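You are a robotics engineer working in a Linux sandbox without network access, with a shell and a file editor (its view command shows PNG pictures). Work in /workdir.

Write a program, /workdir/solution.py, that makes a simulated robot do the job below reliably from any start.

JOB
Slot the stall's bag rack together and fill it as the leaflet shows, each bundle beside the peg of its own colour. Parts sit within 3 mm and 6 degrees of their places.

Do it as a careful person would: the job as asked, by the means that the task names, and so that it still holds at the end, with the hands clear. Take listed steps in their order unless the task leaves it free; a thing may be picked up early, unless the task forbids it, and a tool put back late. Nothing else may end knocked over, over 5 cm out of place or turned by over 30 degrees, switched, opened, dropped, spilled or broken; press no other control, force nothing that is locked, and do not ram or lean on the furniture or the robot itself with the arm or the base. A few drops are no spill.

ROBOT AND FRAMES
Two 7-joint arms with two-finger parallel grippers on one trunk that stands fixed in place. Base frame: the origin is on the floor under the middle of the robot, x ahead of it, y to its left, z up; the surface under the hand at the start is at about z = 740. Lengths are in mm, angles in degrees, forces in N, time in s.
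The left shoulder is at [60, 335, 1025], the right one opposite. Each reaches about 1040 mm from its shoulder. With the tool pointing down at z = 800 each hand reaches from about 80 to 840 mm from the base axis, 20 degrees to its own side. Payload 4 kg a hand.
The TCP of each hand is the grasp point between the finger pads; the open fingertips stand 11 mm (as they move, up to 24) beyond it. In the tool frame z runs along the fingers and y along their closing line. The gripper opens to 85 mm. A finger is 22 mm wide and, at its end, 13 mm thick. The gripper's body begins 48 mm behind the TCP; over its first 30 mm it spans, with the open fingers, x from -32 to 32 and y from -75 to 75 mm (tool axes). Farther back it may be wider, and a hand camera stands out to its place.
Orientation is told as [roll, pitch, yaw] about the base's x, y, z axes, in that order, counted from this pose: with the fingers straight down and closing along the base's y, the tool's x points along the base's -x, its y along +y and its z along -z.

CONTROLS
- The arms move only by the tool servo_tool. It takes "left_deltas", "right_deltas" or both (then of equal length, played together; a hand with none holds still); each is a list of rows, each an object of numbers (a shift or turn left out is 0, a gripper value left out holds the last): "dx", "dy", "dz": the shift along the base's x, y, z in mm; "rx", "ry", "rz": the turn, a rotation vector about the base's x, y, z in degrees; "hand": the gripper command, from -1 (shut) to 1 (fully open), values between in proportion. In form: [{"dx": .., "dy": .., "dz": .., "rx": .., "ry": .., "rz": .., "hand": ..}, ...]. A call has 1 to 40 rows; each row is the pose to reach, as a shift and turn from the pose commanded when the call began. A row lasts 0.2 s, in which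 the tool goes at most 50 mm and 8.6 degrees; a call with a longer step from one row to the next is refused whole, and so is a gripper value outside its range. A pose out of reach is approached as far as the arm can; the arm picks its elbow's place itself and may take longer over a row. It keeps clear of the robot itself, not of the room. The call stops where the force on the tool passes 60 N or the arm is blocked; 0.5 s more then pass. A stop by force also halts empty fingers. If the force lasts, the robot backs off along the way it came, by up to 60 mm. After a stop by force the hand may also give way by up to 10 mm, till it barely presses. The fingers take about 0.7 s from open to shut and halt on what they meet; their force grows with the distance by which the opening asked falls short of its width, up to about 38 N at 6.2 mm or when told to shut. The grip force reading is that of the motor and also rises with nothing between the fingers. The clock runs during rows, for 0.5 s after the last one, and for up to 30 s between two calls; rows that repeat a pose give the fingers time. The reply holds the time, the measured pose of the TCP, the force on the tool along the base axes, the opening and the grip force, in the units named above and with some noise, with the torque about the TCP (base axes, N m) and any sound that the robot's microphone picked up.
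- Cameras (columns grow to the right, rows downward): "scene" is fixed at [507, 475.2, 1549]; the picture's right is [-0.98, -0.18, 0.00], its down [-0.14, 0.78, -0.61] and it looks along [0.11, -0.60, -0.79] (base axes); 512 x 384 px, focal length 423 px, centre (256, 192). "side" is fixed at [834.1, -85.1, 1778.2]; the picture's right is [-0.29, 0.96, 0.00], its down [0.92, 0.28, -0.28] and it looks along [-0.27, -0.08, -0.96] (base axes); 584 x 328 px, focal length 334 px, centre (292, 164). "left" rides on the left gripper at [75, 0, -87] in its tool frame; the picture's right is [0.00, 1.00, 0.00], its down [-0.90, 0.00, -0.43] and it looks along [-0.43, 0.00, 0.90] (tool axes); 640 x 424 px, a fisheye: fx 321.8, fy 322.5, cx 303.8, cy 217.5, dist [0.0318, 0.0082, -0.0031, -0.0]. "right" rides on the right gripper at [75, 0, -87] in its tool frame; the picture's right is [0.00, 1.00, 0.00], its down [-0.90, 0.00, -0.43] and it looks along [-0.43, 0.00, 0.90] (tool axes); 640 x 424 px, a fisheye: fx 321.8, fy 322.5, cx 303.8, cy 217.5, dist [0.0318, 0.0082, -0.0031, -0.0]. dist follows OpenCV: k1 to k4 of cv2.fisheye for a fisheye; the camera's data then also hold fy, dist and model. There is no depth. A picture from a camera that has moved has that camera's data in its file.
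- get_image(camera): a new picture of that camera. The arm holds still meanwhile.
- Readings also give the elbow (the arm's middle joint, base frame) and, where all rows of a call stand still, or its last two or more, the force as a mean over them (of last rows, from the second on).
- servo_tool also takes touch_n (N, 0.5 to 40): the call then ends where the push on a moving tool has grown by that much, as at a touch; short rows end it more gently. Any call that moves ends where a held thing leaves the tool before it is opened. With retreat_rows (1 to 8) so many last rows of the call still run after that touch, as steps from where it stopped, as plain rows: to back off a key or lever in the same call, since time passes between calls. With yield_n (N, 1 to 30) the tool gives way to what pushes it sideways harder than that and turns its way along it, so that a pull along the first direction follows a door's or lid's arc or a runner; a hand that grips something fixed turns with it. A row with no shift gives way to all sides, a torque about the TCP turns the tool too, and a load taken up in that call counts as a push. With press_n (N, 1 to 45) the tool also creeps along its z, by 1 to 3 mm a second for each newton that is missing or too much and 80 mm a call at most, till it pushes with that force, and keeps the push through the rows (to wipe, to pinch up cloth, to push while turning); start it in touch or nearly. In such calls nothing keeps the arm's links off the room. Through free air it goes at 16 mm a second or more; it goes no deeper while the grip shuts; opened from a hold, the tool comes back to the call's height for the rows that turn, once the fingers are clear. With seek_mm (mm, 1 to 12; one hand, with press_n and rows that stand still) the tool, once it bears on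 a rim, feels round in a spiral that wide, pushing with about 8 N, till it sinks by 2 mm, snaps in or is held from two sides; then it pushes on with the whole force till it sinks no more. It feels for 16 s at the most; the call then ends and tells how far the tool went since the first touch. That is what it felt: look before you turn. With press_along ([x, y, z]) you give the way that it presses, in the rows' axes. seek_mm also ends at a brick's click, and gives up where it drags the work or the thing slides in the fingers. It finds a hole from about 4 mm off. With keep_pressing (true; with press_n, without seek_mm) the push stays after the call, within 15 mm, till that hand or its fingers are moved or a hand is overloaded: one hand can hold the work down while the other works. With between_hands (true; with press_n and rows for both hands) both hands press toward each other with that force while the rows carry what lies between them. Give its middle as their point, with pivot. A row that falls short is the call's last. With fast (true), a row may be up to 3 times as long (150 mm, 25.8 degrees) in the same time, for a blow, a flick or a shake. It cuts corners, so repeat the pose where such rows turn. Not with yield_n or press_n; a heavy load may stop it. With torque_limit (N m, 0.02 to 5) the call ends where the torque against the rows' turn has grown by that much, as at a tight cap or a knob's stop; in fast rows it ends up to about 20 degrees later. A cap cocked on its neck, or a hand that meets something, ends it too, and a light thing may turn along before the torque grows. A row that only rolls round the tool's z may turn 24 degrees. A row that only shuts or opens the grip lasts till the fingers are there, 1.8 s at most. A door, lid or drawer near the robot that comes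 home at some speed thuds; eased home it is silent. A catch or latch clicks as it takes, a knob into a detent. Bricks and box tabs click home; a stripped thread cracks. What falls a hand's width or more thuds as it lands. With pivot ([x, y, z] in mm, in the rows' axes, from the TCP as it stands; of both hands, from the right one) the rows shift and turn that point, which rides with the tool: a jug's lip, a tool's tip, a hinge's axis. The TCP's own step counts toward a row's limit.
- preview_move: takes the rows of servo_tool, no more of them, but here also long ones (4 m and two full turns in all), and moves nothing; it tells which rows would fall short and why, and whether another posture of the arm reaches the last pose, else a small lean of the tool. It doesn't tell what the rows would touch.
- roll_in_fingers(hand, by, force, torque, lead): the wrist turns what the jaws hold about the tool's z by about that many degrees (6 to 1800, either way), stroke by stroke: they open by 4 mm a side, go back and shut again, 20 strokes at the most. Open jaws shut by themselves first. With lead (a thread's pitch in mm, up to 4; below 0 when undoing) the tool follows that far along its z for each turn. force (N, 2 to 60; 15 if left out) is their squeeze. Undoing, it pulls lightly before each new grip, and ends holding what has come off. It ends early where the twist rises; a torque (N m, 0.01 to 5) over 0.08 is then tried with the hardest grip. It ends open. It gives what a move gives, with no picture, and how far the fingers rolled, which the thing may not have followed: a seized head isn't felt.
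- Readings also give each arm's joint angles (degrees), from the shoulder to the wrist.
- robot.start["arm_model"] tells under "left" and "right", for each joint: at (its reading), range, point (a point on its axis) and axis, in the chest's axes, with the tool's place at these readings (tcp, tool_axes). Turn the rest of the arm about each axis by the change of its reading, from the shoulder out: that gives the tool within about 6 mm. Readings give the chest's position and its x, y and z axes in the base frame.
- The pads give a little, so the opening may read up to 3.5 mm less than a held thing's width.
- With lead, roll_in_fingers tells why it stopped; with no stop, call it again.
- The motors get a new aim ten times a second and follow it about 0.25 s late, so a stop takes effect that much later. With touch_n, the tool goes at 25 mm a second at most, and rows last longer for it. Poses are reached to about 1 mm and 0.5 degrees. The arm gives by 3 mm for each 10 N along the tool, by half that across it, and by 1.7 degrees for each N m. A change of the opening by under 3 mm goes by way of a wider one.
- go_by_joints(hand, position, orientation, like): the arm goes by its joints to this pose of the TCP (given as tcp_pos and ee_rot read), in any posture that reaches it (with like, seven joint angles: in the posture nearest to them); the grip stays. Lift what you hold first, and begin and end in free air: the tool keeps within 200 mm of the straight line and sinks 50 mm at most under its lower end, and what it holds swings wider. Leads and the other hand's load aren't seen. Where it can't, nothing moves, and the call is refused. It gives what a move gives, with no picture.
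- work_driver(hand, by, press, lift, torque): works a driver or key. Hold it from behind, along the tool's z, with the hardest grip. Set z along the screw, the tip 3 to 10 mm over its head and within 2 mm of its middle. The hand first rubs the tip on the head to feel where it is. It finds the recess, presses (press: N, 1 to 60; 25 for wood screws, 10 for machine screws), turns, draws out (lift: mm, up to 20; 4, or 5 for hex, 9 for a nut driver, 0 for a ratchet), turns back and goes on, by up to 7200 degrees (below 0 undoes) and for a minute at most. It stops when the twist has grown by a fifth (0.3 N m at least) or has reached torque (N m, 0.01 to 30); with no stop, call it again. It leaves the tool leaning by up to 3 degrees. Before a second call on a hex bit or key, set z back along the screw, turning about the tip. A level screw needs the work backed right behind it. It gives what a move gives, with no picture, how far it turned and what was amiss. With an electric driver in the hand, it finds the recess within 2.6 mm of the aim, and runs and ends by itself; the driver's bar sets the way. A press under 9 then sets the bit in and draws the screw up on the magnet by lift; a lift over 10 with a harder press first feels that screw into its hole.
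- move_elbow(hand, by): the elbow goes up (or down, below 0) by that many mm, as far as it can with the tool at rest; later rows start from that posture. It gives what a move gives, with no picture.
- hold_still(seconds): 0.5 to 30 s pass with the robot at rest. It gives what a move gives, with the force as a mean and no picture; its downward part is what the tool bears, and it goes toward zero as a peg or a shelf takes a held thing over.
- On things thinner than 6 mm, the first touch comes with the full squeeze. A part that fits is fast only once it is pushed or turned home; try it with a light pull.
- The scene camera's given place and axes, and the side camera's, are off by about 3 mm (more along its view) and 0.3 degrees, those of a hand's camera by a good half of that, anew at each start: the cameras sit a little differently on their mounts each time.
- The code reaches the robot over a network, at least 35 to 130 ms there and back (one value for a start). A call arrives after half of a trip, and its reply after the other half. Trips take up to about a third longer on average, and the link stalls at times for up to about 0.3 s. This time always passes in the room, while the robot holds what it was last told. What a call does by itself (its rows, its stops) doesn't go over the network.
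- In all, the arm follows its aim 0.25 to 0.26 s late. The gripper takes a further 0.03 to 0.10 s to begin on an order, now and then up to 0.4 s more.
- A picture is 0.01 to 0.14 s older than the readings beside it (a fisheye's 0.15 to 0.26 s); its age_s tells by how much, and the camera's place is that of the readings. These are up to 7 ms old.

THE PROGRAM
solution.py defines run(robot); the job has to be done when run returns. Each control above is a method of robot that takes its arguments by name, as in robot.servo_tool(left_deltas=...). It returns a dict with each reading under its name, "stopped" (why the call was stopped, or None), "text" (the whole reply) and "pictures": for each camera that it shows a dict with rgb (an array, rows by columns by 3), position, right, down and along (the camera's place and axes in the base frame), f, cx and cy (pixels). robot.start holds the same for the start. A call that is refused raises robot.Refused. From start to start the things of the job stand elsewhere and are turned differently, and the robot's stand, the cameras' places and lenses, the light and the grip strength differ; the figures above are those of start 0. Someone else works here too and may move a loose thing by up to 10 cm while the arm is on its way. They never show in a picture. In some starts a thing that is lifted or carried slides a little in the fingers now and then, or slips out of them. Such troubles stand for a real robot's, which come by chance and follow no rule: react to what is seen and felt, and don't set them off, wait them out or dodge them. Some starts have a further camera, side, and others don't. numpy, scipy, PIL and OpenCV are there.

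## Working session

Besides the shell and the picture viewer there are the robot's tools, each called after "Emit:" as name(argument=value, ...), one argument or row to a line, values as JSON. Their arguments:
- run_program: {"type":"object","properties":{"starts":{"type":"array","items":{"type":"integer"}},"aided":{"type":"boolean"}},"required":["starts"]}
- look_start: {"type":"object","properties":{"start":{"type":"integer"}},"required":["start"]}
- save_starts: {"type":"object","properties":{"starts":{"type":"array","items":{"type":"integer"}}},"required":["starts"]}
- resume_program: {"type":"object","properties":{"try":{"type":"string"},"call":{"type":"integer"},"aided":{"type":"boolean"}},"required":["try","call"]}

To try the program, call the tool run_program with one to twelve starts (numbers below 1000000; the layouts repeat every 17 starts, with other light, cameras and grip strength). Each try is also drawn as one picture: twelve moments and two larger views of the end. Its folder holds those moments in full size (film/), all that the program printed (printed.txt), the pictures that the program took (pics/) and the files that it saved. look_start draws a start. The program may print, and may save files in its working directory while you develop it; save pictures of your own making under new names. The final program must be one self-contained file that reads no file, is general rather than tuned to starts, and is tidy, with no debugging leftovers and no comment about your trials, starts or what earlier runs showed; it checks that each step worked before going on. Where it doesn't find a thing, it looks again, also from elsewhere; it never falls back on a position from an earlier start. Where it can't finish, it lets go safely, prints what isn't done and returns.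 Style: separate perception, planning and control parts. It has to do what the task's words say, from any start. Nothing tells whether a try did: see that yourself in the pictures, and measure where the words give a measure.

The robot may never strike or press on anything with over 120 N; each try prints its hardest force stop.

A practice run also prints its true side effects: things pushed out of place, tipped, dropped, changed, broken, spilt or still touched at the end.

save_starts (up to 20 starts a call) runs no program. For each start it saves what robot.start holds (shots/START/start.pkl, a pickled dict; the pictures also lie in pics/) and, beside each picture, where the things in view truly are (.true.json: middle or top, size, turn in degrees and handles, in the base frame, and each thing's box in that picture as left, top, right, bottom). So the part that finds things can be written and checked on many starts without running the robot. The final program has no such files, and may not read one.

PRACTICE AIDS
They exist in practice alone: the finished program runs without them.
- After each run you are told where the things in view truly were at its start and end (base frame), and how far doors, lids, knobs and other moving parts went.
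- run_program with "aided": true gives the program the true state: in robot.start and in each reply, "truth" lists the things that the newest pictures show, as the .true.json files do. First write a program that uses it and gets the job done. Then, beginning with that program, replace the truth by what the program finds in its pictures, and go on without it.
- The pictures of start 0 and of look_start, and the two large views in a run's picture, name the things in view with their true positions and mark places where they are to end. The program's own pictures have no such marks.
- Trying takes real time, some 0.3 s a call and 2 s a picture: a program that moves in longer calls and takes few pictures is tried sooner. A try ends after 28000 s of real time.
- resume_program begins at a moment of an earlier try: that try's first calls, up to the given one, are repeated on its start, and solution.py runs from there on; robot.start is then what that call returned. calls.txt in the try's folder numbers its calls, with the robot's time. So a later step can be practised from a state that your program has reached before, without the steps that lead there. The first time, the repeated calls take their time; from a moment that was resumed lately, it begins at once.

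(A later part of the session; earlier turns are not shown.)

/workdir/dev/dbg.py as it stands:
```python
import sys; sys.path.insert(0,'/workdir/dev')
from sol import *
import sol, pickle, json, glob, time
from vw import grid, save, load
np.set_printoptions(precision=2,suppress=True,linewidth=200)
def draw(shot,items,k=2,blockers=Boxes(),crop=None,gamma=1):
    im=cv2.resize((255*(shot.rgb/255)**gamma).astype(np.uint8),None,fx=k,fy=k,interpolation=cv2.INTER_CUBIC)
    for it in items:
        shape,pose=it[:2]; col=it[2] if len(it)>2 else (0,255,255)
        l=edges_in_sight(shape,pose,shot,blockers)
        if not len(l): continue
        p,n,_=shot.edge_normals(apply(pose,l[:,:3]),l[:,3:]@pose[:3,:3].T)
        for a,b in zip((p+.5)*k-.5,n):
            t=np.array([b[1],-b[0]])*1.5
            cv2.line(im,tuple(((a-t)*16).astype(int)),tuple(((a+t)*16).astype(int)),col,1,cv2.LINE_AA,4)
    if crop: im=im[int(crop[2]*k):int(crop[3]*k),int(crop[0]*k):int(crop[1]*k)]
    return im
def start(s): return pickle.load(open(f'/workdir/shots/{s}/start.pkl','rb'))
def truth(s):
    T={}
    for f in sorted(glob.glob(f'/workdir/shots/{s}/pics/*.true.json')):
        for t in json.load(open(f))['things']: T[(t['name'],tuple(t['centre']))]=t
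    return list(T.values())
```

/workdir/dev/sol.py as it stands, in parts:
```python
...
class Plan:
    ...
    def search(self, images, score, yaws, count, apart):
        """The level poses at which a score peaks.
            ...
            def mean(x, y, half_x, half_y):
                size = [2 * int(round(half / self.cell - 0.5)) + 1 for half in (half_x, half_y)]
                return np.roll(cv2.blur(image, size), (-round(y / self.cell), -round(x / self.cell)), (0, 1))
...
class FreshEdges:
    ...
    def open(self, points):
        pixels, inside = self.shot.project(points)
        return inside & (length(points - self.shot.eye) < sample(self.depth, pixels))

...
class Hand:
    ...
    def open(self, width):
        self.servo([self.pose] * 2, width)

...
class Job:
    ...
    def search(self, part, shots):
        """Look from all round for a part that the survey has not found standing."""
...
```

```bash
cd /workdir; cat src/45_observe.py; cat src/60_control.py
```

```text
class Observer:
    """Keeps the scene in step with what the pictures show."""

    def __init__(self, scene):
        self.scene = scene

    def refit(self, name, shots, spans=(6.0,), support=0.3):
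        """Fit a fixture near its known pose; tells whether it is there."""
        scene = self.scene
        model, blockers = scene.model(name), scene.boxes([name, *scene.fast(name)])
        if match := best_of([settle(model, scene.frames[name], shots, blockers, span) for span in spans], support, 40):
            scene.frames[name] = match.pose
        return match is not None

    def find_rack(self, shots):
        """Look for the base, and for the leaflet behind it; tells whether the base's place is known."""
        frames = self.scene.frames
        if not ('rack' in frames and self.refit('rack', shots, (6.0, 16.0), 0.6)) and (match := find_base(shots, WORKSPACE)):
            frames['rack'] = match.pose
        if 'rack' in frames and 'leaflet' not in frames and (match := find_leaflet(shots, frames['rack'])):
            frames['leaflet'] = match.pose
        return 'rack' in frames

    def tie(self, shots):
        """The shots with their cameras moved a little, so that they agree with all that is known of the table."""
        tied = []
        for shot in shots:
            model = assembly([(shape, inv(shot.pose) @ pose) for shape, pose in self.scene.things()])
            guess = sweep(model, shot.pose, [shot], (0, 0, 0, 0.6, 0.6, 0), (1, 1, 1, 0.2, 0.2, 1))
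            match = fit(model, guess, [shot], np.array([1, 1, 1, 0.2, 0.2, 0.2]), reaches=(3, 2, 1.5), prior=shot.pose)
            tied.append(shot.moved(shot.pose @ inv(match.pose)) if match.holds(0.4, 60) else shot)
        return tied

    def recheck(self, shots):
        """See which of the loose things are still in their places."""
        scene = self.scene
        for name in ('bar', 'stand'):
            if name in scene.frames and not self.refit(name, shots, (6.0, 16.0)):
                scene.forget(name)
        loose = [part for part in scene.parts if part.place and (not part.seat or part.shape in (POST, SIGN))]
        for part in [part for part in loose if not self.confirm(part, shots)]:
            scene.lose(part)

    def find_missing(self, shots):
        """Look for what has no place, standing as it would: the plates to the left of the rack, the bar to its right."""
        scene = self.scene
        x, y, _ = place_of(scene.middle())
        for part in scene.missing(BUNDLE):
            match = find_upright_bundle(part.colour, shots, WORKSPACE, scene.boxes())
            if match and (part.last is None or match.holds(0.6)):
                part.place = scene.place_at(part, match.pose)
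        if 'bar' not in scene.frames and (match := find_bar(shots, (x - 280, x + 400, y - 560, y - 100), scene.boxes())):
            scene.frames['bar'] = match.pose
        if 'bar' in scene.frames:
            self.find_posts(shots)
        self.find_plates(shots, (x - 280, x + 300, y + 100, y + 460))
        for part in scene.missing(PEG):
            if (match := self.locate_fallen(part, shots)) and match.holds(0.65, 40):
                self.note(part, match.pose, shots)

    def locate_fallen(self, part, shots, least=15):
        """The best match for a part in any pose; None if less than the least evidence speaks for one."""
        scene = self.scene
        if part.shape is PEG:
            return find_peg(part.colour, shots, WORKSPACE, scene.boxes(), scene.lookalikes(part), part.last is not None)
        underside = BASE, shift(z=-BASE_HEIGHT) @ scene.frames['rack']
        known, near = assembly([*scene.things([part]), underside]), None if part.last is None else place_of(part.last)
        return find_in_any_pose(part.shape, part.colour, shots, known, near, least)

    def find_fallen(self, part, shots, closer):
        """Look for a part in any pose, given closer shots of a likely spot."""
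        match = self.locate_fallen(part, shots + closer, 60)
        if match and match.holds(0.58 if part.shape is PEG else 0.66, 40):
            self.note(part, match.pose, shots + closer)

    def note(self, part, pose, shots):
        """Give a part that has been found its place; it may even have dropped into its seat."""
        scene = self.scene
        part.place = scene.place_at(part, pose)
        for seat in scene.open_seats(part) if part in scene.due() else ():
            if distance(scene.pose(seat), pose) < 6 and (pose[2, 2] > 0.99 or part.shape is PEG):
                self.check_place(part, seat, shots, 0.6)

    def find_posts(self, shots):
        scene = self.scene
        for place in scene.vacant([Place('bar', post_in_bar(np.eye(4), x), SOCKET_DEPTH) for x in BAR_POSTS]):
            for part in scene.missing(POST)[:1]:
                if settle(POST, scene.pose(place), shots, scene.boxes(), 4.0).holds(0.4 if part.last is None else 0.65):
                    part.place = place
                    self.refit('bar', shots)

    def find_plates(self, shots, area):
        scene, found = self.scene, []
        for shape in (SIDE, SIGN, WALL):
            stored = [scene.pose(part.place) for part in scene.plates() if part.place and not part.seat]
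            yaws = yaw_of(stored[0]) + np.arange(-4.0, 5.0) if stored else np.arange(0, 180, 2.0)
            if parts := [part for part in scene.missing(shape) if part.last is None]:
                blockers = scene.boxes(['stand'])
                for part, match in zip(parts, find_stored_plates(shape, parts[0].colour, len(parts), shots, area,
                                                                 blockers, yaws)):
                    part.place = Place('table', match.pose)
                    found.append(part)
        if found and 'stand' not in scene.frames:
            first = scene.pose(found[0].place)
            x, y, _ = apply(inv(first), [place_of(scene.pose(part.place)) for part in found]).T
            middle = apply(first, (np.median(x), (y.min() + y.max()) / 2, 0))
            scene.frames['stand'] = level(*middle[:2], TABLE, yaw_of(first))
            self.refit('stand', shots, (6.0, 24.0))
        for part in found:
            part.place = scene.place_at(part, scene.pose(part.place))

    def match_part(self, part, pose, shots, slack, span=5.0):
        """Fit a part that rests near a pose; span widens the search along its loose freedoms first."""
        blockers = self.scene.boxes([part])
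        if part.shape is PEG:
            return match_peg(part.colour, pose, shots, slack, blockers, self.scene.lookalikes(part))
        spans = np.where(slack >= 2, span * np.array([1, 1, 1, 0.6, 0.6, 0.6]), 0.0)
        guess = sweep(part.shape, pose, shots, spans, np.maximum(spans / 6, 0.5), blockers)
        return best_of([fit(part.shape, guess, shots, slack, blockers, (3, 2, 1.5))], 0.4)

    def confirm(self, part, shots):
        """Refine the place of a part that should be at rest where it was last seen; tells whether it may be there."""
        scene = self.scene
        pose, guesses, span = scene.pose(part.place), [np.eye(4)], 5.0
        if part.place.awry:
            slack, span = np.array([2, 2, 2, 1, 1, 1]), 3.0
        elif part.shape is PEG:
            slack = np.array([4, 4, 0.5, 0, 0, 0]) if abs(pose[2, 2]) > 0.95 else np.array([0.7, 4, 4, 15, 1, 0])
        elif part.shape is POST:
            slack = np.array([3, 3, 0.5, 0.5, 0.5, 1.5])
        elif part.shape is BUNDLE:
            slack = np.array([4, 3, 0.5, 0.3, 0.3, 2])
        else:
            slack, foot = np.array([4, 3, 0.5, 1.5, 0.3, 2]), shift(z=8 - part.shape.size[2] / 2)
            guesses += [foot @ turn(X, lean) @ inv(foot) for lean in (-10, -5, 5, 10) if len(shots) > 1]
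        matches = [self.match_part(part, pose @ guess, shots, slack, span) for guess in guesses]
        match = best_of([match for match in matches if match], 0.55 if part.place.awry and len(shots) > 1 else 0.4)
        print('   confirm', part, match and (round(match.support, 2), match.count, untwist(inv(pose) @ match.pose).round(1)))  # DBG
        if match and not part.seat:
            part.place = scene.place_at(part, match.pose)
        return match is not None or not (part.place.awry and len(shots) > 1 or self.in_sight(part, pose, shots))

    def in_sight(self, part, pose, shots):
        blockers = self.scene.boxes([part])
        if part.shape is PEG:
            view = PegView(part.colour, place_of(pose), shots, blockers.grown(1.0), self.scene.lookalikes(part))
            return view.silhouette(pose, False, 1.0).sum() > 40
        return any(len(edges_in_sight(part.shape, pose, shot, blockers))
                   > 0.35 * len(part.shape.edges(apply(inv(pose), shot.eye))) for shot in shots)

    def check_place(self, part, place, shots, support=0.4):
        """Measure a part at a place; it counts as seated only if it sits as it should. Tells whether it is there."""
        scene = self.scene
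        meant = scene.pose(place)
        match = self.match_part(part, meant, shots, np.array([3, 1.9, 1.9, 1.9, 1.9, 1.9]))
        if match is None or match.support < support:
            return False
        if part.last is not None and part.shape in (SIDE, POST, SIGN):
            match.pose = match.pose @ way_round(part.shape, match.pose, shots, scene.boxes([part]), -3 if part.shape is POST else 5)
        error = untwist(inv(meant) @ match.pose)
        print('   verify', part, round(match.support, 2), match.count, error.round(1))  # DBG
        if length(error[:3]) > (4.5 if part.shape in (BUNDLE, PEG) else 3.5) or length(error[3:]) > 5:
            part.place, part.seat = scene.place_at(part, match.pose), None
            print('OFF', part, error.round(1))  # DBG
        else:
            part.place = place
            part.seat = place if any(distance(scene.pose(seat), meant) < 1 for seat in seats_for(part)) else None
        return True

    def register(self, name, shots, held):
        """Tie shots to a fixture: the first one gives its pose, and the others' cameras are moved to agree.

        Returns the shots that can be used, or nothing if the first one shows that the fixture is not in its place.
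        """
        scene = self.scene
        model, frame, blockers = scene.model(name), scene.frames[name], scene.boxes([name, *scene.fast(name)]) + held
        matches = []
        for shot in shots:
            guess = sweep(model, frame, [shot], (4, 4, 0, 0, 0, 0.6), (0.8, 0.8, 1, 1, 1, 0.3), blockers)
            matches.append(fit(model, guess, [shot], np.array([3, 3, 1, 0.25, 0.25, 0.5]), blockers, (3, 2, 1.5)))
        print('   register', [(round(m.support, 2), m.count, untwist(inv(frame) @ m.pose)[[0, 1, 2, 5]].round(1)) for m in matches])  # DBG
        if matches[0].count < 25:
            return shots
        if not matches[0].holds(0.35):
            return []
        seen = matches[0].pose
        scene.frames[name] = level(*place_of(seen), yaw_of(seen))
        return [shot.moved(seen @ inv(match.pose)) for shot, match in zip(shots, matches) if match.holds(0.35, 25)]

    def examine(self, part, tool, grip, shots):
        """The pose in the tool frame of a part that may have swung between the pads, whichever way round it is held."""
        shape, blockers = part.shape, self.scene.boxes([part])
        if shape is not PEG:
            pads, closing = shift(z=PAD_DEPTH), grip[:3, abs(grip[1, :3]).argmax()]
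            squared = turn(swing(closing, np.sign(closing[1]) * Y))
            guesses = np.array([pads @ turn(Y, degrees) @ lean @ inv(pads) @ grip
                                for degrees in sorted(range(-44, 45, 2), key=abs) for lean in (np.eye(4), squared)])
            scores = edge_scores(shape, tool @ guesses, shots, blockers) - 0.04 * np.linspace(0, 1, len(guesses))
            matches = ways_round(shape, tool @ guesses[scores.argmax()], shots, blockers)
            print('   examine', part, scores.argmax(), *[(round(m.support, 2), m.count, untwist(inv(tool @ grip @ f) @ m.pose).round(1)) for m, f in zip(matches, shape.flips)])  # DBG
            match, flip = max(zip(matches, shape.flips), key=lambda pair: pair[0].support)
            if match.holds(0.45, 30):
                pose = match.pose @ inv(flip)
                grip = inv(tool) @ pose @ way_round(shape, pose, shots, blockers, 1.5)
        if shape is BUNDLE and grip[2, 2] > 0:
            grip = grip @ turn(X, 180)
        return grip

    def in_hand(self, part, tool, grip, shots):
        """The held part's pose in the tool frame, or None if it can't be made out.

        Between the pads it can only slide and pivot; it is taken to have done so only if that fits clearly better.
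        """
        def slid_near(offsets, freedoms):
            guesses = [sweep(shape, pose @ shift(*offset), shots, freedoms * 8, np.ones(6), blockers, pads) for offset in offsets]
            return max((fit(shape, guess, shots, np.where(freedoms, 3.0, 0.25), blockers, (3, 2, 1.5)) for guess in guesses),
                       key=lambda match: match.support * (match.count > 0.6 * firm.count))

        shape, pose, blockers = part.shape, tool @ grip, self.scene.boxes([part])
        free, pads = sliding_freedoms(grip), apply(inv(grip), PAD_DEPTH * Z)
        firm = fit(shape, pose, shots, np.where(free, (0.8, 0.8, 0.8, 0.3, 0.3, 0.3), 0.25), blockers, (3, 2, 1.5))
        slid = slid_near(np.outer((0,) if shape is PEG else (0, 14, 28), free[:3] * -pose[2, :3]), free)
        if shape is PEG and angle(slid.pose[:3, 2], pose[:3, 2]) < 6.5:        # too little to tell on so short a thing
            slid = slid_near([0 * X], free & (np.arange(6) < 3))
        elif shape not in (PEG, POST) and slid.support < 0.65:
            far = slid_near(np.outer((-30, -16, 16, 30), X * free[0]), free)
            slid = far if far.support > slid.support + 0.15 and far.count > 0.8 * firm.count else slid
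        gain = slid.support - firm.support
        match = best_of([slid if gain > 0.1 and gain * firm.count > 8 else firm], 0.4)
        print('   in hand', part, firm.count, *[(round(m.support, 2), untwist(inv(pose) @ m.pose)[free].round(1)) for m in (firm, slid)], 'SLID' if match is slid else '')  # DBG
        return match and inv(tool) @ match.pose


# ======================================================================================================
# Control
# ======================================================================================================

class Setback(Exception):
    """A step did not work out; the job plans anew."""


class Lost(Setback):
    """Something is not where it was thought to be; the job looks over the table before it plans anew."""


class Hand:
    """One hand: its readings, its camera, what it holds and its basic moves."""

    def __init__(self, robot, side):
        self.robot, self.side, self.readings = robot, side, robot.start
        self.arm = Arm(side, robot.start['arm_model'][side], np.array(robot.start['chest position']))
        self.mount = CAMERA_MOUNT
        self.other = None
        self.part = None
        self.grip = np.eye(4)         # the held part's pose in the tool frame
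        self.span = 0.0               # the held part's width between the pads
        self.pose = self.measured()   # the tool's pose, as a blend of what was commanded and what was read
        self.gain = 1.0               # the share of the last reading in that blend

    def reading(self, name):
        return np.array(self.readings[f'{self.side}_{name}'], float)

    def measured(self):
        roll, pitch, yaw = self.reading('ee_rot')
        return shift(*self.reading('tcp_pos')) @ turn(Z, yaw) @ turn(Y, pitch) @ turn(X, roll) @ DOWN

    @property
    def width(self):
        return float(self.reading('width'))

    @property
    def spin(self):
        return -self.arm.sign * self.reading('joint angles')[6]

    def holds(self, span, spare=np.inf):
        """Whether the opening fits something of this width between the pads."""
        return span > 0 and -min(3.5, 0.6 * span) < self.width - span < spare

    def take(self, part, grasp, span, pose):
        """Note that the pads have closed on a part, which they square up, from a pose in which it was last seen."""
        grip = inv(grasp)
        self.part, self.span = part, span
        self.grip = grip @ twist(sliding_freedoms(grip) * untwist(grasp @ inv(self.pose) @ pose))
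        part.place, part.seat, part.held = None, None, True

    def load(self):
        """The held part in the tool frame."""
        return self.part.shape.boxes.at(self.grip) if self.part else Boxes()

    def body(self, width=None):
        return gripper_boxes(width or self.width) + self.load()

    def boxes(self):
        """The room that the hand and its arm take up."""
        elbow, wrist = self.reading('elbow'), apply(self.pose, -self.arm.hand * Z)
        return (gripper_boxes(self.width).at(self.pose) + Boxes.bar(wrist, elbow, 45)
                + Boxes.bar(elbow, self.arm.shoulder, 50))

    def shot_of(self, picture):
        return Shot(picture, self.boxes().grown(1.0) + self.other.boxes(), self.pose @ self.mount)

    def look(self):
        return self.shot_of(self.robot.get_image(camera=self.side)['pictures'][self.side])

    def servo(self, poses, opening=None, **options):
        """Play poses as the rows of one call; tells whether the hand got to the last of them."""
        start, rows = self.pose, []
        for pose in poses:
            six = np.r_[place_of(pose) - place_of(start), untwist(pose @ inv(start))[3:]]
            rows.append(dict(zip(('dx', 'dy', 'dz', 'rx', 'ry', 'rz'), np.round(six, 3).tolist())))
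            if opening is not None:
                rows[-1]['hand'] = float(np.clip(opening / 42.5 - 1, -1, 1))
        self.readings = self.other.readings = self.robot.servo_tool(**{f'{self.side}_deltas': rows}, **options)
        missed = untwist(inv(poses[-1]) @ self.measured())
        if self.readings['stopped'] or length(missed[:3]) > 5: print('   servo', self.side, missed.round(1), self.reading('wrist_force'), (self.readings['stopped'] or '')[:90])  # DBG
        free = not self.readings['stopped'] and 'press_n' not in options
        arrived = free and length(missed[:3]) < 7 and length(missed[3:]) < 3
        doubt = self.gain + 0.05 + 1.7 * min(distance(start, poses[-1]) / 80, 1)
        self.gain = doubt / (doubt + 1) if arrived else 1.0
        self.pose = poses[-1] @ twist(self.gain * missed)
        return arrived

    @property
    def wound_up(self):
        """Whether the shoulder is turned the other way round, where its first joint soon runs out of range."""
        first, second = self.reading('joint angles')[:2]
        return abs(first) > 95 or second < -30

    def swing_to(self, goal):
        """Go to a pose by the joints, and take the usual posture there."""
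        self.readings = self.other.readings = self.robot.go_by_joints(
            hand=self.side, position=place_of(goal).tolist(), like=[-15, 15, 0, 95, 0, 70, 0],
            orientation=Rotation.from_matrix((goal @ DOWN)[:3, :3]).as_euler('xyz', degrees=True).tolist())
        self.pose, self.gain = self.measured(), 1.0
        print('   unwound', self.side, self.reading('joint angles'), self.readings['stopped'])  # DBG

    def follow(self, legs, opening=None, mm=40.0, degrees=7.0, **options):
        """Follow finely sampled paths one after the other, coming to rest between them."""
        rows, last = [], self.pose
        for leg in legs:
            if distance(last, leg[-1]) > 0.05 or turned_between(np.array([last, *leg])).sum() > 0.05:
                rows += [*resample(np.array([last, *leg]), mm, degrees), leg[-1]]
                last = leg[-1]
        rows = np.array([*rows, last])
        turned = turned_between(np.array([self.pose, *rows])).cumsum()
        calls = np.maximum(np.arange(len(rows)) // 40, 0) if turned[-1] < 150 else (turned // 140).astype(int)
        parts = [piece for call in np.unique(calls)
                 for piece in np.array_split(rows[calls == call], (np.sum(calls == call) + 39) // 40)]
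        return all(self.servo(piece, opening, **options) for piece in parts)

    def glide(self, goal, **options):
        """Go straight to a pose nearby."""
        return self.follow([self.arm.pulled_in(line(self.pose, goal))], **options)

    def feel(self, goal, force, mm=5.0):
        """Go straight to a pose, gently, unless something pushes back with this force."""
        return self.glide(goal, mm=mm, degrees=2.0, touch_n=force)

    def rise(self, by, force=15.0):
        return self.feel(shift(z=by) @ self.pose, force)

    def advance(self, by, force=15.0, mm=5.0):
        """Go along the fingers, or back if by is negative."""
        return self.feel(self.pose @ shift(z=by), force, mm)

    def seek(self, radius):
        """Feel round on a rim for the way in, and push down."""
        self.servo([self.pose] * 3, press_n=11.0, press_along=[0, 0, -1], seek_mm=radius)

    def open(self, width):
        self.servo([self.pose] * 2, width)

    def shut(self):
        self.open(0.0)
```

```bash
cd /workdir/dev; cat acc.py; OMP_NUM_THREADS=1 python3 acc.py "$(ls -d ../runs/02[01]_* ../runs/01[89]_* | xargs -n1 basename | tr '\n' ' ')" 2>&1 | cut -c1-250 | tail -70
```

```text
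from rp import *
import re
print(BUNDLE.size,WALL.size,SIDE.size,GROOVE_X,BAY_Y,WALL_Y)
for run in sys.argv[1].split():
    log=rawlog(run); T={}
    for e in log[-40:]:
        t=e[2].get('truth')
        if t and len(t)>=len(T): T=t
    g=lambda n:[t for t in T if n in t['name']]
    b=g('rack base')[0]; sides=g('slotted side'); W=g('cross wall'); 
    sg=g('stall sign')[0]['centre']
    o=np.mean([s['centre'] for s in sides],0); yv=np.array(sg)-o; yv[2]=0; yaw=b['yaw']; ax=np.array([np.cos(np.radians(yaw)),np.sin(np.radians(yaw)),0]); ay=np.cross(Z,ax)
    if ay@yv<0: ay=-ay; ax=-ax
    loc=lambda t:np.array([(t['centre']-o)@ax,(t['centre']-o)@ay])
    near=lambda v,L:min((v-l for l in L),key=abs)
    print(run,'walls',' '.join('%.1f'%loc(t)[0] for t in W),'| sign %.1f'%loc(g('stall sign')[0])[0],'| bundles',' '.join('%.1f/%.1f'%(loc(t)[0],near(loc(t)[1],BAY_Y)) for t in g('bundle')))
[163.  34. 103.] [208.   6.  64.] [228.   6.  68.] 88.5 (72.0, 24.0, -24.0, -72.0) (96.0, 48.0, 0.0, -48.0, -96.0)
018_start60 walls 0.6 -0.5 -0.0 0.5 0.0 | sign -255.4 | bundles 342.0/42.6 354.6/22.0 299.7/237.6
018_start68 walls -0.2 -0.3 0.5 0.2 0.3 | sign -243.4 | bundles 380.1/7.4 369.6/-40.5 302.9/120.7
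018_start70 walls -0.0 -0.0 0.0 0.0 0.0 | sign 0.0 | bundles -3.0/2.0 -0.0/3.0 -1.0/1.0
018_start73 walls -0.5 -0.5 0.5 0.5 0.5 | sign -241.5 | bundles 377.5/-7.0 349.5/-40.0 327.5/160.0
018_start76 walls -0.5 -1.5 0.5 -0.5 -0.5 | sign -1.5 | bundles 1.5/2.0 -1.5/-2.0 -0.5/0.0
018_start78 walls -1.2 -0.3 -0.5 1.2 0.3 | sign -249.4 | bundles 375.6/-16.4 364.2/-21.7 424.0/134.4
018_start80 walls 0.2 0.8 0.9 1.2 0.5 | sign -442.1 | bundles 372.6/-18.0 379.4/-22.3 307.1/168.4
019_start101 walls -0.5 -0.5 0.5 -0.5 -0.5 | sign -0.5 | bundles -0.5/1.0 0.5/-1.0 0.5/2.0
019_start86 walls -1.3 1.2 -0.7 -0.5 -1.2 | sign -0.8 | bundles -0.2/-0.5 -1.1/-0.5 0.1/0.5
019_start89 walls 0.0 0.0 -0.0 0.0 -0.0 | sign 1.0 | bundles -2.0/2.0 -1.0/-1.0 -3.0/-2.0
019_start91 walls 0.5 -0.5 -0.5 -0.5 -0.5 | sign -250.5 | bundles 321.5/28.5 319.5/-5.5 283.5/159.5
019_start92 walls -0.2 0.2 0.5 0.1 0.8 | sign -260.8 | bundles 365.5/-15.9 409.4/-13.1 305.4/112.3
019_start95 walls -0.0 0.5 0.1 -1.1 -0.5 | sign 0.1 | bundles -0.3/0.4 -1.9/2.4 -0.3/0.5
019_start97 walls 0.1 -0.2 -0.5 -0.2 0.2 | sign -236.1 | bundles 373.7/-16.5 380.5/-20.8 308.2/170.9
020_start106 walls -0.3 -0.5 -1.2 0.2 -0.7 | sign 0.2 | bundles 0.7/1.5 -1.1/0.5 -1.9/-0.5
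020_start109 walls 0.1 -0.1 -0.2 0.1 0.5 | sign 1.3 | bundles 0.4/1.9 1.1/1.0 -1.2/-0.0
020_start112 walls 1.2 1.3 -0.2 0.7 0.5 | sign 0.2 | bundles -1.2/-1.0 -0.1/-1.0 2.1/-1.0
020_start114 walls 1.8 0.7 -0.8 0.3 0.5 | sign -0.2 | bundles 0.3/0.5 -3.0/-2.5 -0.1/-0.5
020_start115 walls 0.5 0.5 0.5 -0.5 0.5 | sign 0.5 | bundles 0.5/-1.5 1.5/-1.5 2.5/0.5
020_start116 walls -0.5 -0.5 -0.5 0.5 0.5 | sign 0.5 | bundles -1.5/0.5 -1.5/-0.5 3.5/1.5
020_start118 walls -0.5 -0.5 -0.5 -0.5 -0.5 | sign -1.5 | bundles -1.5/2.0 -1.5/1.0 1.5/-1.0
021_start119 walls 0.5 -0.5 0.5 0.5 0.5 | sign 0.5 | bundles -0.5/1.0 -1.5/-1.0 -3.5/1.0
021_start120 walls -0.2 -0.8 -0.7 -0.5 -0.3 | sign 1.2 | bundles -1.3/1.5 -0.1/1.5 -1.0/2.5
021_start121 walls 0.2 0.3 -1.2 -0.4 -0.5 | sign 1.8 | bundles -1.8/0.0 1.1/-0.0 0.9/-0.0
021_start122 walls -0.1 -0.8 0.5 0.2 -0.2 | sign 0.4 | bundles -1.4/-0.8 -2.8/-0.8 -2.1/-0.6
021_start124 walls 0.5 -0.0 0.0 0.5 -0.0 | sign -0.9 | bundles 0.7/0.9 -1.7/-0.1 -1.3/-0.0
021_start125 walls 0.5 0.5 0.5 -0.5 0.5 | sign 1.5 | bundles 1.5/-0.5 -0.5/0.5 1.5/-0.5
021_start132 walls 0.5 -0.5 -0.5 -0.5 -0.5 | sign -0.5 | bundles -1.5/-3.0 -0.5/-1.0 4.5/1.0
```

```bash
cd /workdir/dev; sed -n 1,80p rp.py; cat wrap.py
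```

```text
from dbg import *
def loadlog(run):
    f=sorted(glob.glob(f'/workdir/runs/{run}*/log.pkl'))[-1] if not run.startswith('/') else run
    log=pickle.load(open(f,'rb'))
    for _,_,rep in log:
        for p in (rep.get('pictures') or {}).values(): p['rgb']=cv2.imdecode(p['rgb'],1)
    return log
class End(Exception): pass
class Replay:
    class Refused(Exception): pass
    def __init__(s,log,stop=None,strict=True): s.log=log; s.start=log[0][2]; s.i=0; s.stop=stop or len(log)-1; s.strict=strict
    def __getattr__(s,name):
        def call(**kw):
            if s.i>=s.stop: raise End
            s.i+=1; n,k,rep=s.log[s.i]
            if n!=name or set(k)!=set(kw) or (name=='get_image' and k!=kw): raise End(f'diverged at {s.i}: {n} {list(k)} vs {name} {list(kw)}')
            return rep
        return call
def replay(run,stop=None,quiet=True):
    """job state just before call stop+1"""
    import builtins
    r=Replay(loadlog(run),stop); job=Job(r)
    sol.print=(lambda *a,**k:None) if quiet else (lambda *a,**k:builtins.print('[%d]'%r.i,*a))
    try: job.do()
    except End as e:
        if e.args: print(e)
    except Setback as e: print('Setback',e)
    sol.print=builtins.print
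    return job,r
def calls(run,stop=None):
    """replay and collect every match_part call: (index, part, pose, shots, slack, blockers, span, match, kind, truth)"""
    import builtins,inspect
    r=Replay(loadlog(run),stop); job=Job(r); out=[]; orig=Observer.match_part
    def mp(self,part,pose,shots,slack,blockers,span=0.0):
        m=orig(self,part,pose,shots,slack,blockers,span)
        tr=[t for k in (r.i-1,r.i) for t in (r.log[k][2].get('truth') or [])] if r.log[r.i-1][0]=='get_image' else r.log[r.i][2].get('truth')
        out.append(dict(i=r.i,part=copy.copy(part),pose=pose,shots=shots,slack=slack,blockers=blockers,span=span,match=m,kind=inspect.stack()[1].function,truth=tr,look=self.scene.lookalikes(part) if part.shape is PEG else None,hands={h.side:h.pose for h in (job.left,job.right)},rack=self.scene.frames['rack']))
        return m
    Observer.match_part=mp; sol.print=lambda *a,**k:None
    try: job.do()
    except (End,Setback) as e: print('end',r.i,e)
    Observer.match_part=orig; sol.print=builtins.print
    for c in out:
        c['shape']=c['part'].shape.name; c['colour']=c['part'].colour; del c['part']
    return out
SHAPES={s.name:s for s in (SIDE,WALL,SIGN,POST,BUNDLE,PEG)}
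def show(c,poses=None,half=110,k=2,gamma=.8):
    ims=[]; shp=SHAPES[c['shape']]
    poses=poses or [c['match'].pose if c['match'] else c['pose']]
    for sh in c['shots']:
        u,v=sh.project(place_of(poses[0]))[0]; H,W=sh.rgb.shape[:2]; u=np.clip(u,half,W-half); v=np.clip(v,half,H-half)
        im=draw(sh,[(shp,p,col) for p,col in zip(poses,((0,255,255),(255,0,255)))],k=k,blockers=c['blockers'],crop=(u-half,u+half,v-half,v+half),gamma=gamma)
        im=cv2.resize(im,(int(2*half*k),)*2); cv2.putText(im,f"{c['i']} {c['kind']}",(5,18),0,.6,(255,255,0),2); ims.append(im)
    return ims
NAMES={'side':'slotted side','wall':'cross wall','sign':'stall sign','post':'sign post','peg':'marker peg','bundle':'bag bundle'}
def dataset(*runs):
    for run in runs:
        for c in pickle.load(open(f'/tmp/set_{run}.pkl','rb')):
            c['run']=run; c['get']=lambda c=c:[Shot(s['pic'],s['boxes'],s['pose']) for s in c['shots']]
            ts=[t for t in c['truth'] or [] if NAMES[c['shape']] in t['name'] and (c['shape'] not in('peg','bundle') or c['colour'] in t['name'])]
            c['t']=min(ts,key=lambda t:length(t['centre']-place_of(c['pose'])),default=None)
            yield c
def terr(c,pose):
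    t=c['t']
    if t is None or pose is None: return None
    ctr=apply(pose,[0,0,-7]) if c['shape']=='peg' else place_of(pose)
    return np.r_[(ctr-t['centre'])@pose[:3,:3],angle(pose[:3,2],Z)-t['tilt']]
def fmt(v): return '-' if v is None else '['+' '.join('%.1f'%x for x in v)+']'
def pose_of(rep,s):
    roll,pitch,yaw=rep[f'{s}_ee_rot']; return shift(*rep[f'{s}_tcp_pos'])@turn(Z,yaw)@turn(Y,pitch)@turn(X,roll)@DOWN
def rawlog(run):
    out=[]
    for name in sorted(glob.glob(sorted(glob.glob(f'/workdir/runs/{run}*'))[-1]+'/log*.pkl')):
        f=open(name,'rb')
        try:
            while True: out.append(pickle.load(f))
        except Exception: pass
    return out
def pic(log,i):
    p=dict(list(log[i][2]['pictures'].values())[0]); p['rgb']=cv2.imdecode(p['rgb'],1); return p


import pickle, traceback, time
np.set_printoptions(precision=2, suppress=True, linewidth=200)
_run = run
EVENTS = []; CAP = [1400]
def _pack(v, scene):
    if isinstance(v, Shot): return ('shot', v._i, v.pose, v.robot_boxes.poses, v.robot_boxes.halves)
    if isinstance(v, Part): return ('part', scene.parts.index(v))
    if isinstance(v, Boxes): return ('boxes', v.poses, v.halves)
    if isinstance(v, Place): return ('place', dict(v.__dict__))
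    if isinstance(v, Match): return ('match', dict(v.__dict__))
    if isinstance(v, Shape): return ('shape', v.name)
    if isinstance(v, list): return ('list', [_pack(x, scene) for x in v])
    return ('raw', copy.deepcopy(v))
def _snap(scene):
    return dict(frames=dict(scene.frames), parts=[(_pack(p.place, scene), _pack(p.seat, scene), p.held) for p in scene.parts], last=[p.last for p in scene.parts])
def _spy(index):
    init = Shot.__init__
    def shot_init(self, picture, *a, **k):
        init(self, picture, *a, **k); self._i = picture.get('_i')
    Shot.__init__ = shot_init
    depth = [0]
    for name, f in list(vars(Observer).items()):
        if callable(f) and not name.startswith('_'):
            def g(self, *a, _f=f, _n=name, **k):
                e = None
                if depth[0] == 0:
                    e = dict(i=index(), name=_n, args=[_pack(x, self.scene) for x in a], kw={n: _pack(x, self.scene) for n, x in k.items()}, scene=_snap(self.scene))
                    EVENTS.append(e)
                depth[0] += 1
                try: r = _f(self, *a, **k)
                finally: depth[0] -= 1
                if e: e['after'] = _snap(self.scene)
                return r
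            setattr(Observer, name, g)
class Recorder:
    def __init__(s, robot):
        s._r = robot; s.start = robot.start; s.Refused = robot.Refused; s.log = []; s.n = 0; s.f = open('log00.pkl', 'wb'); s._add(('start', {}, s._slim(robot.start)))
    def _add(s, e):
        pickle.dump(e, s.f); s.f.flush(); s.log.append(None)
        if s.f.tell() > 30e6: s.n += 1; s.f = open('log%02d.pkl' % s.n, 'wb')
    def _slim(s, rep):
        for k, p in (rep.get('pictures') or {}).items(): p['_i'] = (len(s.log), k)
        rep = dict(rep)
        if rep.get('pictures'):
            rep['pictures'] = {k: dict(p, rgb=cv2.imencode('.png', np.asarray(p['rgb'], np.uint8), [cv2.IMWRITE_PNG_COMPRESSION, 1])[1]) for k, p in rep['pictures'].items()}
        return rep
    def __getattr__(s, name):
        def call(**kw):
            if len(s.log) > CAP[0]: CAP[0] += 40; raise RuntimeError('STOP')
            rep = getattr(s._r, name)(**kw)
            s._add((name, kw, s._slim(rep)))
            return rep
        return call
def run(robot):
    import builtins
    rec = Recorder(robot); out = open('dbg.txt', 'w')
    _spy(lambda: len(rec.log) - 1)
    def pr(*a, **k):
        builtins.print('[%d]' % (len(rec.log) - 1), *a, file=out, flush=True)
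        if not str(a[0]).startswith(('  ', 'MOVE', 'missing')): builtins.print(*a)
    globals()['print'] = pr
    t0 = time.time()
    try:
        _run(rec)
    except Exception:
        pr('CRASH', traceback.format_exc()[-900:])
    finally:
        pr('real', round(time.time() - t0), 'cpu', round(time.process_time()), 'calls', len(rec.log))
        pickle.dump(EVENTS, open('events.pkl', 'wb'))
```

```bash
cd /workdir; cat > dev/bst.py <<'E'
import re,sys,glob,numpy as np
rows=[]
for f in sorted(glob.glob('/workdir/runs/0[12][0-9]_*/dbg.txt')):
    if int(f.split('/')[-2][:3])<14: continue
    cur=None
    for l in open(f):
        m=re.search(r"MOVE (\w+) bundle (\w+) .*\('rack', \[0.0, (-?[\d.]+), 52.0\], (?:np.float64\()?([\d.]+)\)?\) pad \[(.*?)\] \[(.*?)\]",l)
        if 'MOVE' in l: cur=m and dict(run=f.split('/')[-2],col=m[1],drop=float(m[4]),pad=np.array(m[5].split(),float),z=np.array(m[6].split(),float))
        if cur and 'home' in l: cur['home']=np.array(re.search(r'\[([^\[]*)\]\s*$',l)[1].split(),float)
        if cur and 'verify' in l and 'home' in cur and cur['drop']:
            cur['ver']=np.array(re.search(r'\[([^\[]*)\]\s*$',l)[1].split(),float); rows.append(cur); cur=None
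for r in rows: print(r['run'],r['col'].ljust(6),r['drop'],r['pad'][[0,2]],r['z'][0],'home',r['home'][[0,1,3,4,5]],'ver',r['ver'][[0,1,5]])
for col in ('red','green','purple','orange'):
    R=[r for r in rows if r['col']==col and abs(r['pad'][0])<5]
    h=np.array([r['home'][:2] for r in R]); v=np.array([r['ver'][:2] for r in R])
    print(col,len(R),'home rms',np.sqrt((h**2).mean(0)).round(2),'ver rms',np.sqrt((v**2).mean(0)).round(2),'max',abs(v).max(0))
E
python3 dev/bst.py | tail -100 | cut -c1-150
```

```text
017_start57 green  33.0 [-40.  32.] 0.0 home [-0.2 -0.6 -0.1  0.1  0.1] ver [-2.9 -1.8  0.4]
017_start57 orange 33.0 [-0. 32.] 0.0 home [ 0.1 -1.2 -0.   0.   0.3] ver [ 1.3  0.1 -0.3]
017_start64 red    24.0 [-0. 38.] 0.0 home [-2.4 -1.2 -0.3  0.1  0.2] ver [-1.9 -0.2  0. ]
017_start64 green  33.0 [-0. 32.] 0.0 home [ 0.7 -0.5 -0.1  0.1  0.1] ver [-1.4 -0.6  0.9]
017_start66 red    27.0 [-21.  38.] 0.2 home [-1.3 -0.2 -0.1 -0.   0.4] ver [-2.7 -0.1  0.1]
017_start66 green  36.0 [ 1. 31.] 0.0 home [-0.2 -0.  -0.1  0.2  0.2] ver [ 0.2 -0.8 -0.5]
017_start68 green  33.0 [-33.  32.] -0.0 home [-1.2  0.4 -0.1 -0.  -0. ] ver [-2.6  0.4  0.6]
018_start70 red    24.0 [-0. 38.] 0.0 home [-0.4  0.  -0.1  0.1 -0. ] ver [-2.4 -0.9 -1.1]
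018_start70 green  33.0 [-0. 32.] 0.0 home [-0.7  0.7  0.2 -0.1  0.1] ver [-0.9  1.   0.3]
018_start70 purple 33.0 [-0. 32.] 0.0 home [-0.1  1.1 -0.1  0.  -0.1] ver [ 2.3  0.7 -0. ]
018_start70 orange 33.0 [-40.  32.] 0.0 home [ 0.4  0.8  0.  -0.  -0. ] ver [-1.4 -0.1 -0.1]
018_start76 red    24.0 [-0. 38.] 0.0 home [-0.2 -1.6  0.   0.   0.2] ver [-0.8 -1.1  0.3]
018_start76 green  33.0 [-0. 32.] 0.0 home [-0.9 -0.5  0.2 -0.3 -0.1] ver [-0.3  0.1 -1.1]
018_start76 purple 33.0 [-0. 32.] 0.0 home [-0.  -0.7 -0.1  0.   0.3] ver [-2.6 -0.3  0.1]
018_start76 orange 33.0 [-0. 32.] 0.0 home [ 0.6  0.6 -0.2  0.1 -0.3] ver [ 2.5  0.3 -0.2]
019_start101 red    30.0 [-20.  32.] 0.0 home [-0.3 -0.   0.   0.1  0.3] ver [-1.6  0.7  0.5]
019_start101 green  33.0 [-0. 32.] 0.0 home [ 0.3 -0.6  0.1  0.1  0.2] ver [ 1.2 -0.4 -0.1]
019_start101 purple 33.0 [-0. 32.] 0.0 home [ 0.7 -0.6 -0.   0.   0.1] ver [ 0.9 -0.4  0.1]
019_start101 orange 33.0 [-0. 32.] 0.0 home [0.4 0.1 0.2 0.1 0.1] ver [ 0.8 -2.  -0.2]
019_start86 red    33.0 [21. 32.] -0.2 home [-1.2  0.7 -0.1  0.2  0.1] ver [1.7 0.9 0.5]
019_start86 green  36.0 [21. 32.] -0.2 home [-1.1  1.  -0.1  0.  -0.4] ver [0.7 0.8 0.4]
019_start86 purple 36.0 [ 1. 32.] -0.2 home [ 0.7 -0.2  0.1 -0.  -0.2] ver [-0.3  0.  -0.1]
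019_start86 orange 33.0 [-0. 32.] 0.0 home [ 0.7  0.2  0.1 -0.1  0.2] ver [-0.1  0.9 -0.2]
019_start89 red    30.0 [20. 32.] 0.0 home [ 0.6 -0.5 -0.  -0.  -0.4] ver [ 1.3 -0.5  0. ]
019_start89 green  30.0 [ 6. 37.] -0.0 home [-0.7 -1.  -0.1 -0.   0.1] ver [-0.3  0.8  0.1]
019_start89 purple 33.0 [-0. 32.] 0.0 home [0.8 0.2 0.  0.1 0.1] ver [-0.   0.4  0. ]
019_start89 orange 33.0 [-0. 32.] 0.0 home [ 0.3  0.3  0.1 -0.  -0. ] ver [ 1.9 -0.4 -0.1]
019_start95 red    30.0 [-0. 32.] 0.0 home [-0.6  1.6 -0.1  0.2 -0.5] ver [-1.   0.5 -0.2]
019_start95 green  33.0 [-0. 32.] 0.0 home [-0.1 -0.5  0.  -0.1  0.3] ver [-0.8  0.3  0.8]
019_start95 purple 33.0 [-0. 32.] 0.0 home [-1.1  0.9  0.1 -0.1 -0. ] ver [-1.4  0.4 -0.2]
019_start95 orange 33.0 [-0. 32.] 0.0 home [ 0.2 -0.5  0.1  0.  -0.1] ver [-0.9 -0.1 -0.1]
020_start106 red    30.0 [20. 32.] 0.0 home [-0.4 -1.6  0.2  0.1  0.5] ver [ 0.5 -0.2  0. ]
020_start106 green  30.0 [-1. 36.] 0.0 home [ 0.2  0.5  0.  -0.2  0. ] ver [ 1.7  0.4 -0.1]
020_start106 purple 33.0 [-0. 32.] 0.0 home [-0.4  0.5  0.3  0.2  0.1] ver [-0.6  1.1  0. ]
020_start106 orange 33.0 [-0. 32.] 0.0 home [-0.1 -0.8 -0.2  0.1 -0.2] ver [-0.2  0.8 -0.2]
020_start109 red    30.0 [-20.  32.] 0.0 home [ 0.6 -0.8 -0.2 -0.2 -0.2] ver [-0.3 -0.2 -0.6]
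020_start109 green  33.0 [-0. 32.] 0.0 home [-1.2 -0.1 -0.1  0.2  0.1] ver [-1.7 -1.1 -0.5]
020_start109 purple 33.0 [-0. 32.] 0.0 home [ 1.5 -0.5 -0.1 -0.   0.1] ver [ 1.1  0.  -0.6]
020_start109 orange 33.0 [-0. 32.] 0.0 home [ 0.9  0.4  0.1 -0.2  0.2] ver [ 0.8  0.7 -0. ]
020_start112 red    30.0 [-0. 32.] 0.0 home [ 0.4  1.  -0.  -0.2  0. ] ver [ 1.4 -0.1  0. ]
020_start112 green  33.0 [-0. 32.] 0.0 home [ 2.5 -0.9 -0.  -0.  -0.1] ver [ 2.2  0.2 -0.6]
020_start112 purple 33.0 [-0. 32.] 0.0 home [-1.1 -1.  -0.   0.  -0.1] ver [-0.1 -0.8 -0. ]
020_start112 orange 33.0 [-0. 32.] 0.0 home [ 0.3  1.2  0.1  0.  -0.3] ver [-1.6 -0.2 -0.3]
020_start114 red    24.0 [-0. 38.] 0.0 home [ 0.1 -0.2  0.1 -0.1  0. ] ver [-0.2  0.5 -0.2]
020_start114 green  33.0 [-0. 32.] 0.0 home [ 0.1 -0.2 -0.2 -0.1 -0. ] ver [0.  0.  0.2]
020_start114 purple 33.0 [-40.  32.] 0.0 home [-0.1 -2.1 -0.  -0.1 -0.1] ver [-3.7  0.1 -0.1]
020_start114 orange 33.0 [-0. 32.] 0.0 home [-0.3  0.9  0.  -0.1 -0.2] ver [ 0.1 -0.1  0. ]
020_start115 red    24.0 [-0. 38.] 0.0 home [-0.  -1.1  0.3 -0.1  0.2] ver [ 0.7 -1.1 -0.9]
020_start115 green  33.0 [20. 32.] 0.0 home [-0.5  0.9 -0.  -0.   0.1] ver [2.1 0.6 0.2]
020_start115 purple 33.0 [-0. 32.] 0.0 home [ 0.3 -0.5 -0.   0.2  0.2] ver [1.7 0.9 0.3]
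020_start115 orange 33.0 [-0. 32.] 0.0 home [-0.1 -1.5  0.1 -0.  -0. ] ver [-0.1 -1.1  0. ]
020_start116 red    24.0 [-0. 38.] 0.0 home [-0.6  0.7  0.1 -0.1  0.1] ver [-0.4  0.7  0. ]
020_start116 green  33.0 [-40.  32.] 0.0 home [-0.1  0.4  0.2  0.2 -0.2] ver [-4.  -0.4 -0. ]
020_start116 purple 33.0 [-0. 32.] 0.0 home [-0.2 -0.7 -0.2  0.  -0.2] ver [-1.5 -0.3  0. ]
020_start116 orange 33.0 [-0. 32.] 0.0 home [-0.1 -0.2 -0.1 -0.  -0.2] ver [-0.8  0.5 -0.1]
020_start118 red    30.0 [-40.  32.] 0.0 home [-0.1 -0.5  0.2  0.  -0.2] ver [-2.6 -0.3  0.5]
020_start118 green  33.0 [-0. 32.] 0.0 home [ 0.4 -0.3 -0.   0.   0.1] ver [ 2.  -0.5 -0. ]
020_start118 purple 33.0 [-0. 32.] 0.0 home [-0.5  0.1 -0.1  0.  -0. ] ver [-1.   0.1 -0. ]
020_start118 orange 33.0 [-0. 32.] 0.0 home [ 0.1  1.3 -0.   0.1 -0.4] ver [ 0.3  0.1 -0.1]
021_start119 red    24.0 [-0. 38.] 0.0 home [-0.6  0.3  0.  -0.  -0.1] ver [-1.3 -0.1 -0. ]
021_start119 green  36.0 [ 1. 32.] -0.2 home [ 0.5  0.5 -0.1 -0.  -0.1] ver [-4.1  0.  -0.2]
021_start119 purple 33.0 [-0. 32.] 0.0 home [-0.7 -1.  -0.1  0.2 -0.3] ver [-1.1 -0.2 -0.6]
021_start119 orange 33.0 [-0. 32.] 0.0 home [-1.2  0.7  0.1 -0.2 -0.6] ver [-0.6  0.9  0.1]
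021_start120 red    39.0 [-1. 32.] 0.4 home [ 0.5  0.1  0.3 -0.2  0.1] ver [0.2 0.4 0.1]
021_start120 green  39.0 [ 1. 32.] -0.4 home [-1.2  2.1 -0.1  0.1 -0.2] ver [-1.5 -0.1 -0. ]
021_start120 purple 36.0 [ 1. 32.] -0.2 home [ 1.   0.8 -0.   0.1 -0. ] ver [0.1 0.6 0.6]
021_start120 orange 33.0 [-0. 32.] 0.0 home [-0.1 -0.   0.   0.1 -0.3] ver [-0.8 -0.1 -0.1]
021_start121 red    24.0 [-0. 38.] 0.0 home [-0.5  0.8  0.1 -0.   0.2] ver [-1.6 -0.5  0.2]
021_start121 green  33.0 [-0. 32.] 0.0 home [ 1.3  0.2 -0.2 -0.1 -0.1] ver [0.5 0.5 0.3]
021_start121 purple 33.0 [-0. 32.] 0.0 home [ 0.1  0.1  0.   0.  -0.1] ver [1.1 0.1 0. ]
021_start121 orange 33.0 [-0. 32.] 0.0 home [ 0.2 -0.8  0.1 -0.  -0.1] ver [-0.5  0.1  0.6]
021_start122 red    30.0 [-0. 32.] 0.0 home [-0.1 -1.2 -0.  -0.3 -0.1] ver [-0.   0.1 -0.1]
021_start122 green  33.0 [-18.  38.] -0.6 home [ 0.2 -0.   0.  -0.   0.3] ver [-2.1  0.5  0. ]
021_start122 purple 33.0 [-0. 32.] 0.0 home [-1.6 -0.2 -0.1  0.  -0.5] ver [-2.8  0.1 -0.9]
021_start122 orange 33.0 [-0. 32.] 0.0 home [-0.1 -0.4 -0.1 -0.1 -0.4] ver [-1.1 -0.4 -0.9]
021_start124 red    24.0 [-0. 38.] 0.0 home [-0.3 -0.4  0.   0.2  0. ] ver [-0.6  0.3 -0.2]
021_start124 green  33.0 [-0. 32.] 0.0 home [-0.8 -0.2  0.   0.3  0.2] ver [-1.2  0.4 -0.2]
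021_start124 purple 36.0 [ 1. 32.] -0.2 home [ 1.4  0.2 -0.  -0.1 -0. ] ver [-1.8 -0.1 -0.1]
021_start124 orange 33.0 [-0. 32.] 0.0 home [ 0.8 -0.   0.2 -0.1  0.2] ver [ 3.1 -1.3  0.1]
021_start125 red    30.0 [-0. 32.] 0.0 home [-0.1 -0.4 -0.1 -0.1 -0.1] ver [-0.4 -0.1  0.6]
021_start125 green  39.0 [ 1. 32.] -0.4 home [ 0.2  0.7  0.  -0.2 -0.1] ver [0.9 0.9 0.4]
021_start125 purple 33.0 [-0. 32.] 0.0 home [-0.5  0.9  0.   0.2  0.1] ver [-0.7  0.9  0.4]
021_start125 orange 33.0 [-0. 32.] 0.0 home [-0.4 -0.5 -0.  -0.1  0.3] ver [2.1 0.2 0.4]
021_start132 red    24.0 [-0. 38.] 0.0 home [-0.4 -0.4  0.1  0.1  0.1] ver [-0.5 -0.5 -0. ]
021_start132 green  33.0 [-0. 32.] 0.0 home [ 1.7  0.9  0.  -0.  -0.1] ver [4.7 1.3 0.1]
021_start132 purple 36.0 [-0. 32.] 0.0 home [-0.8 -1.3  0.1  0.1  0. ] ver [-0.7 -0.5 -0.2]
021_start132 orange 33.0 [-0. 32.] 0.0 home [-0.6 -1.8  0.1  0.1  0.1] ver [-0.9 -0.9  0. ]
red 15 home rms [0.73 0.89] ver rms [1.12 0.58] max [2.4 1.1]
green 17 home rms [0.99 0.72] ver rms [1.93 0.63] max [4.7 1.3]
purple 19 home rms [0.85 0.7 ] ver rms [1.4  0.53] max [2.8 1.1]
orange 20 home rms [0.49 0.84] ver rms [1.31 0.75] max [3.1 2. ]
```

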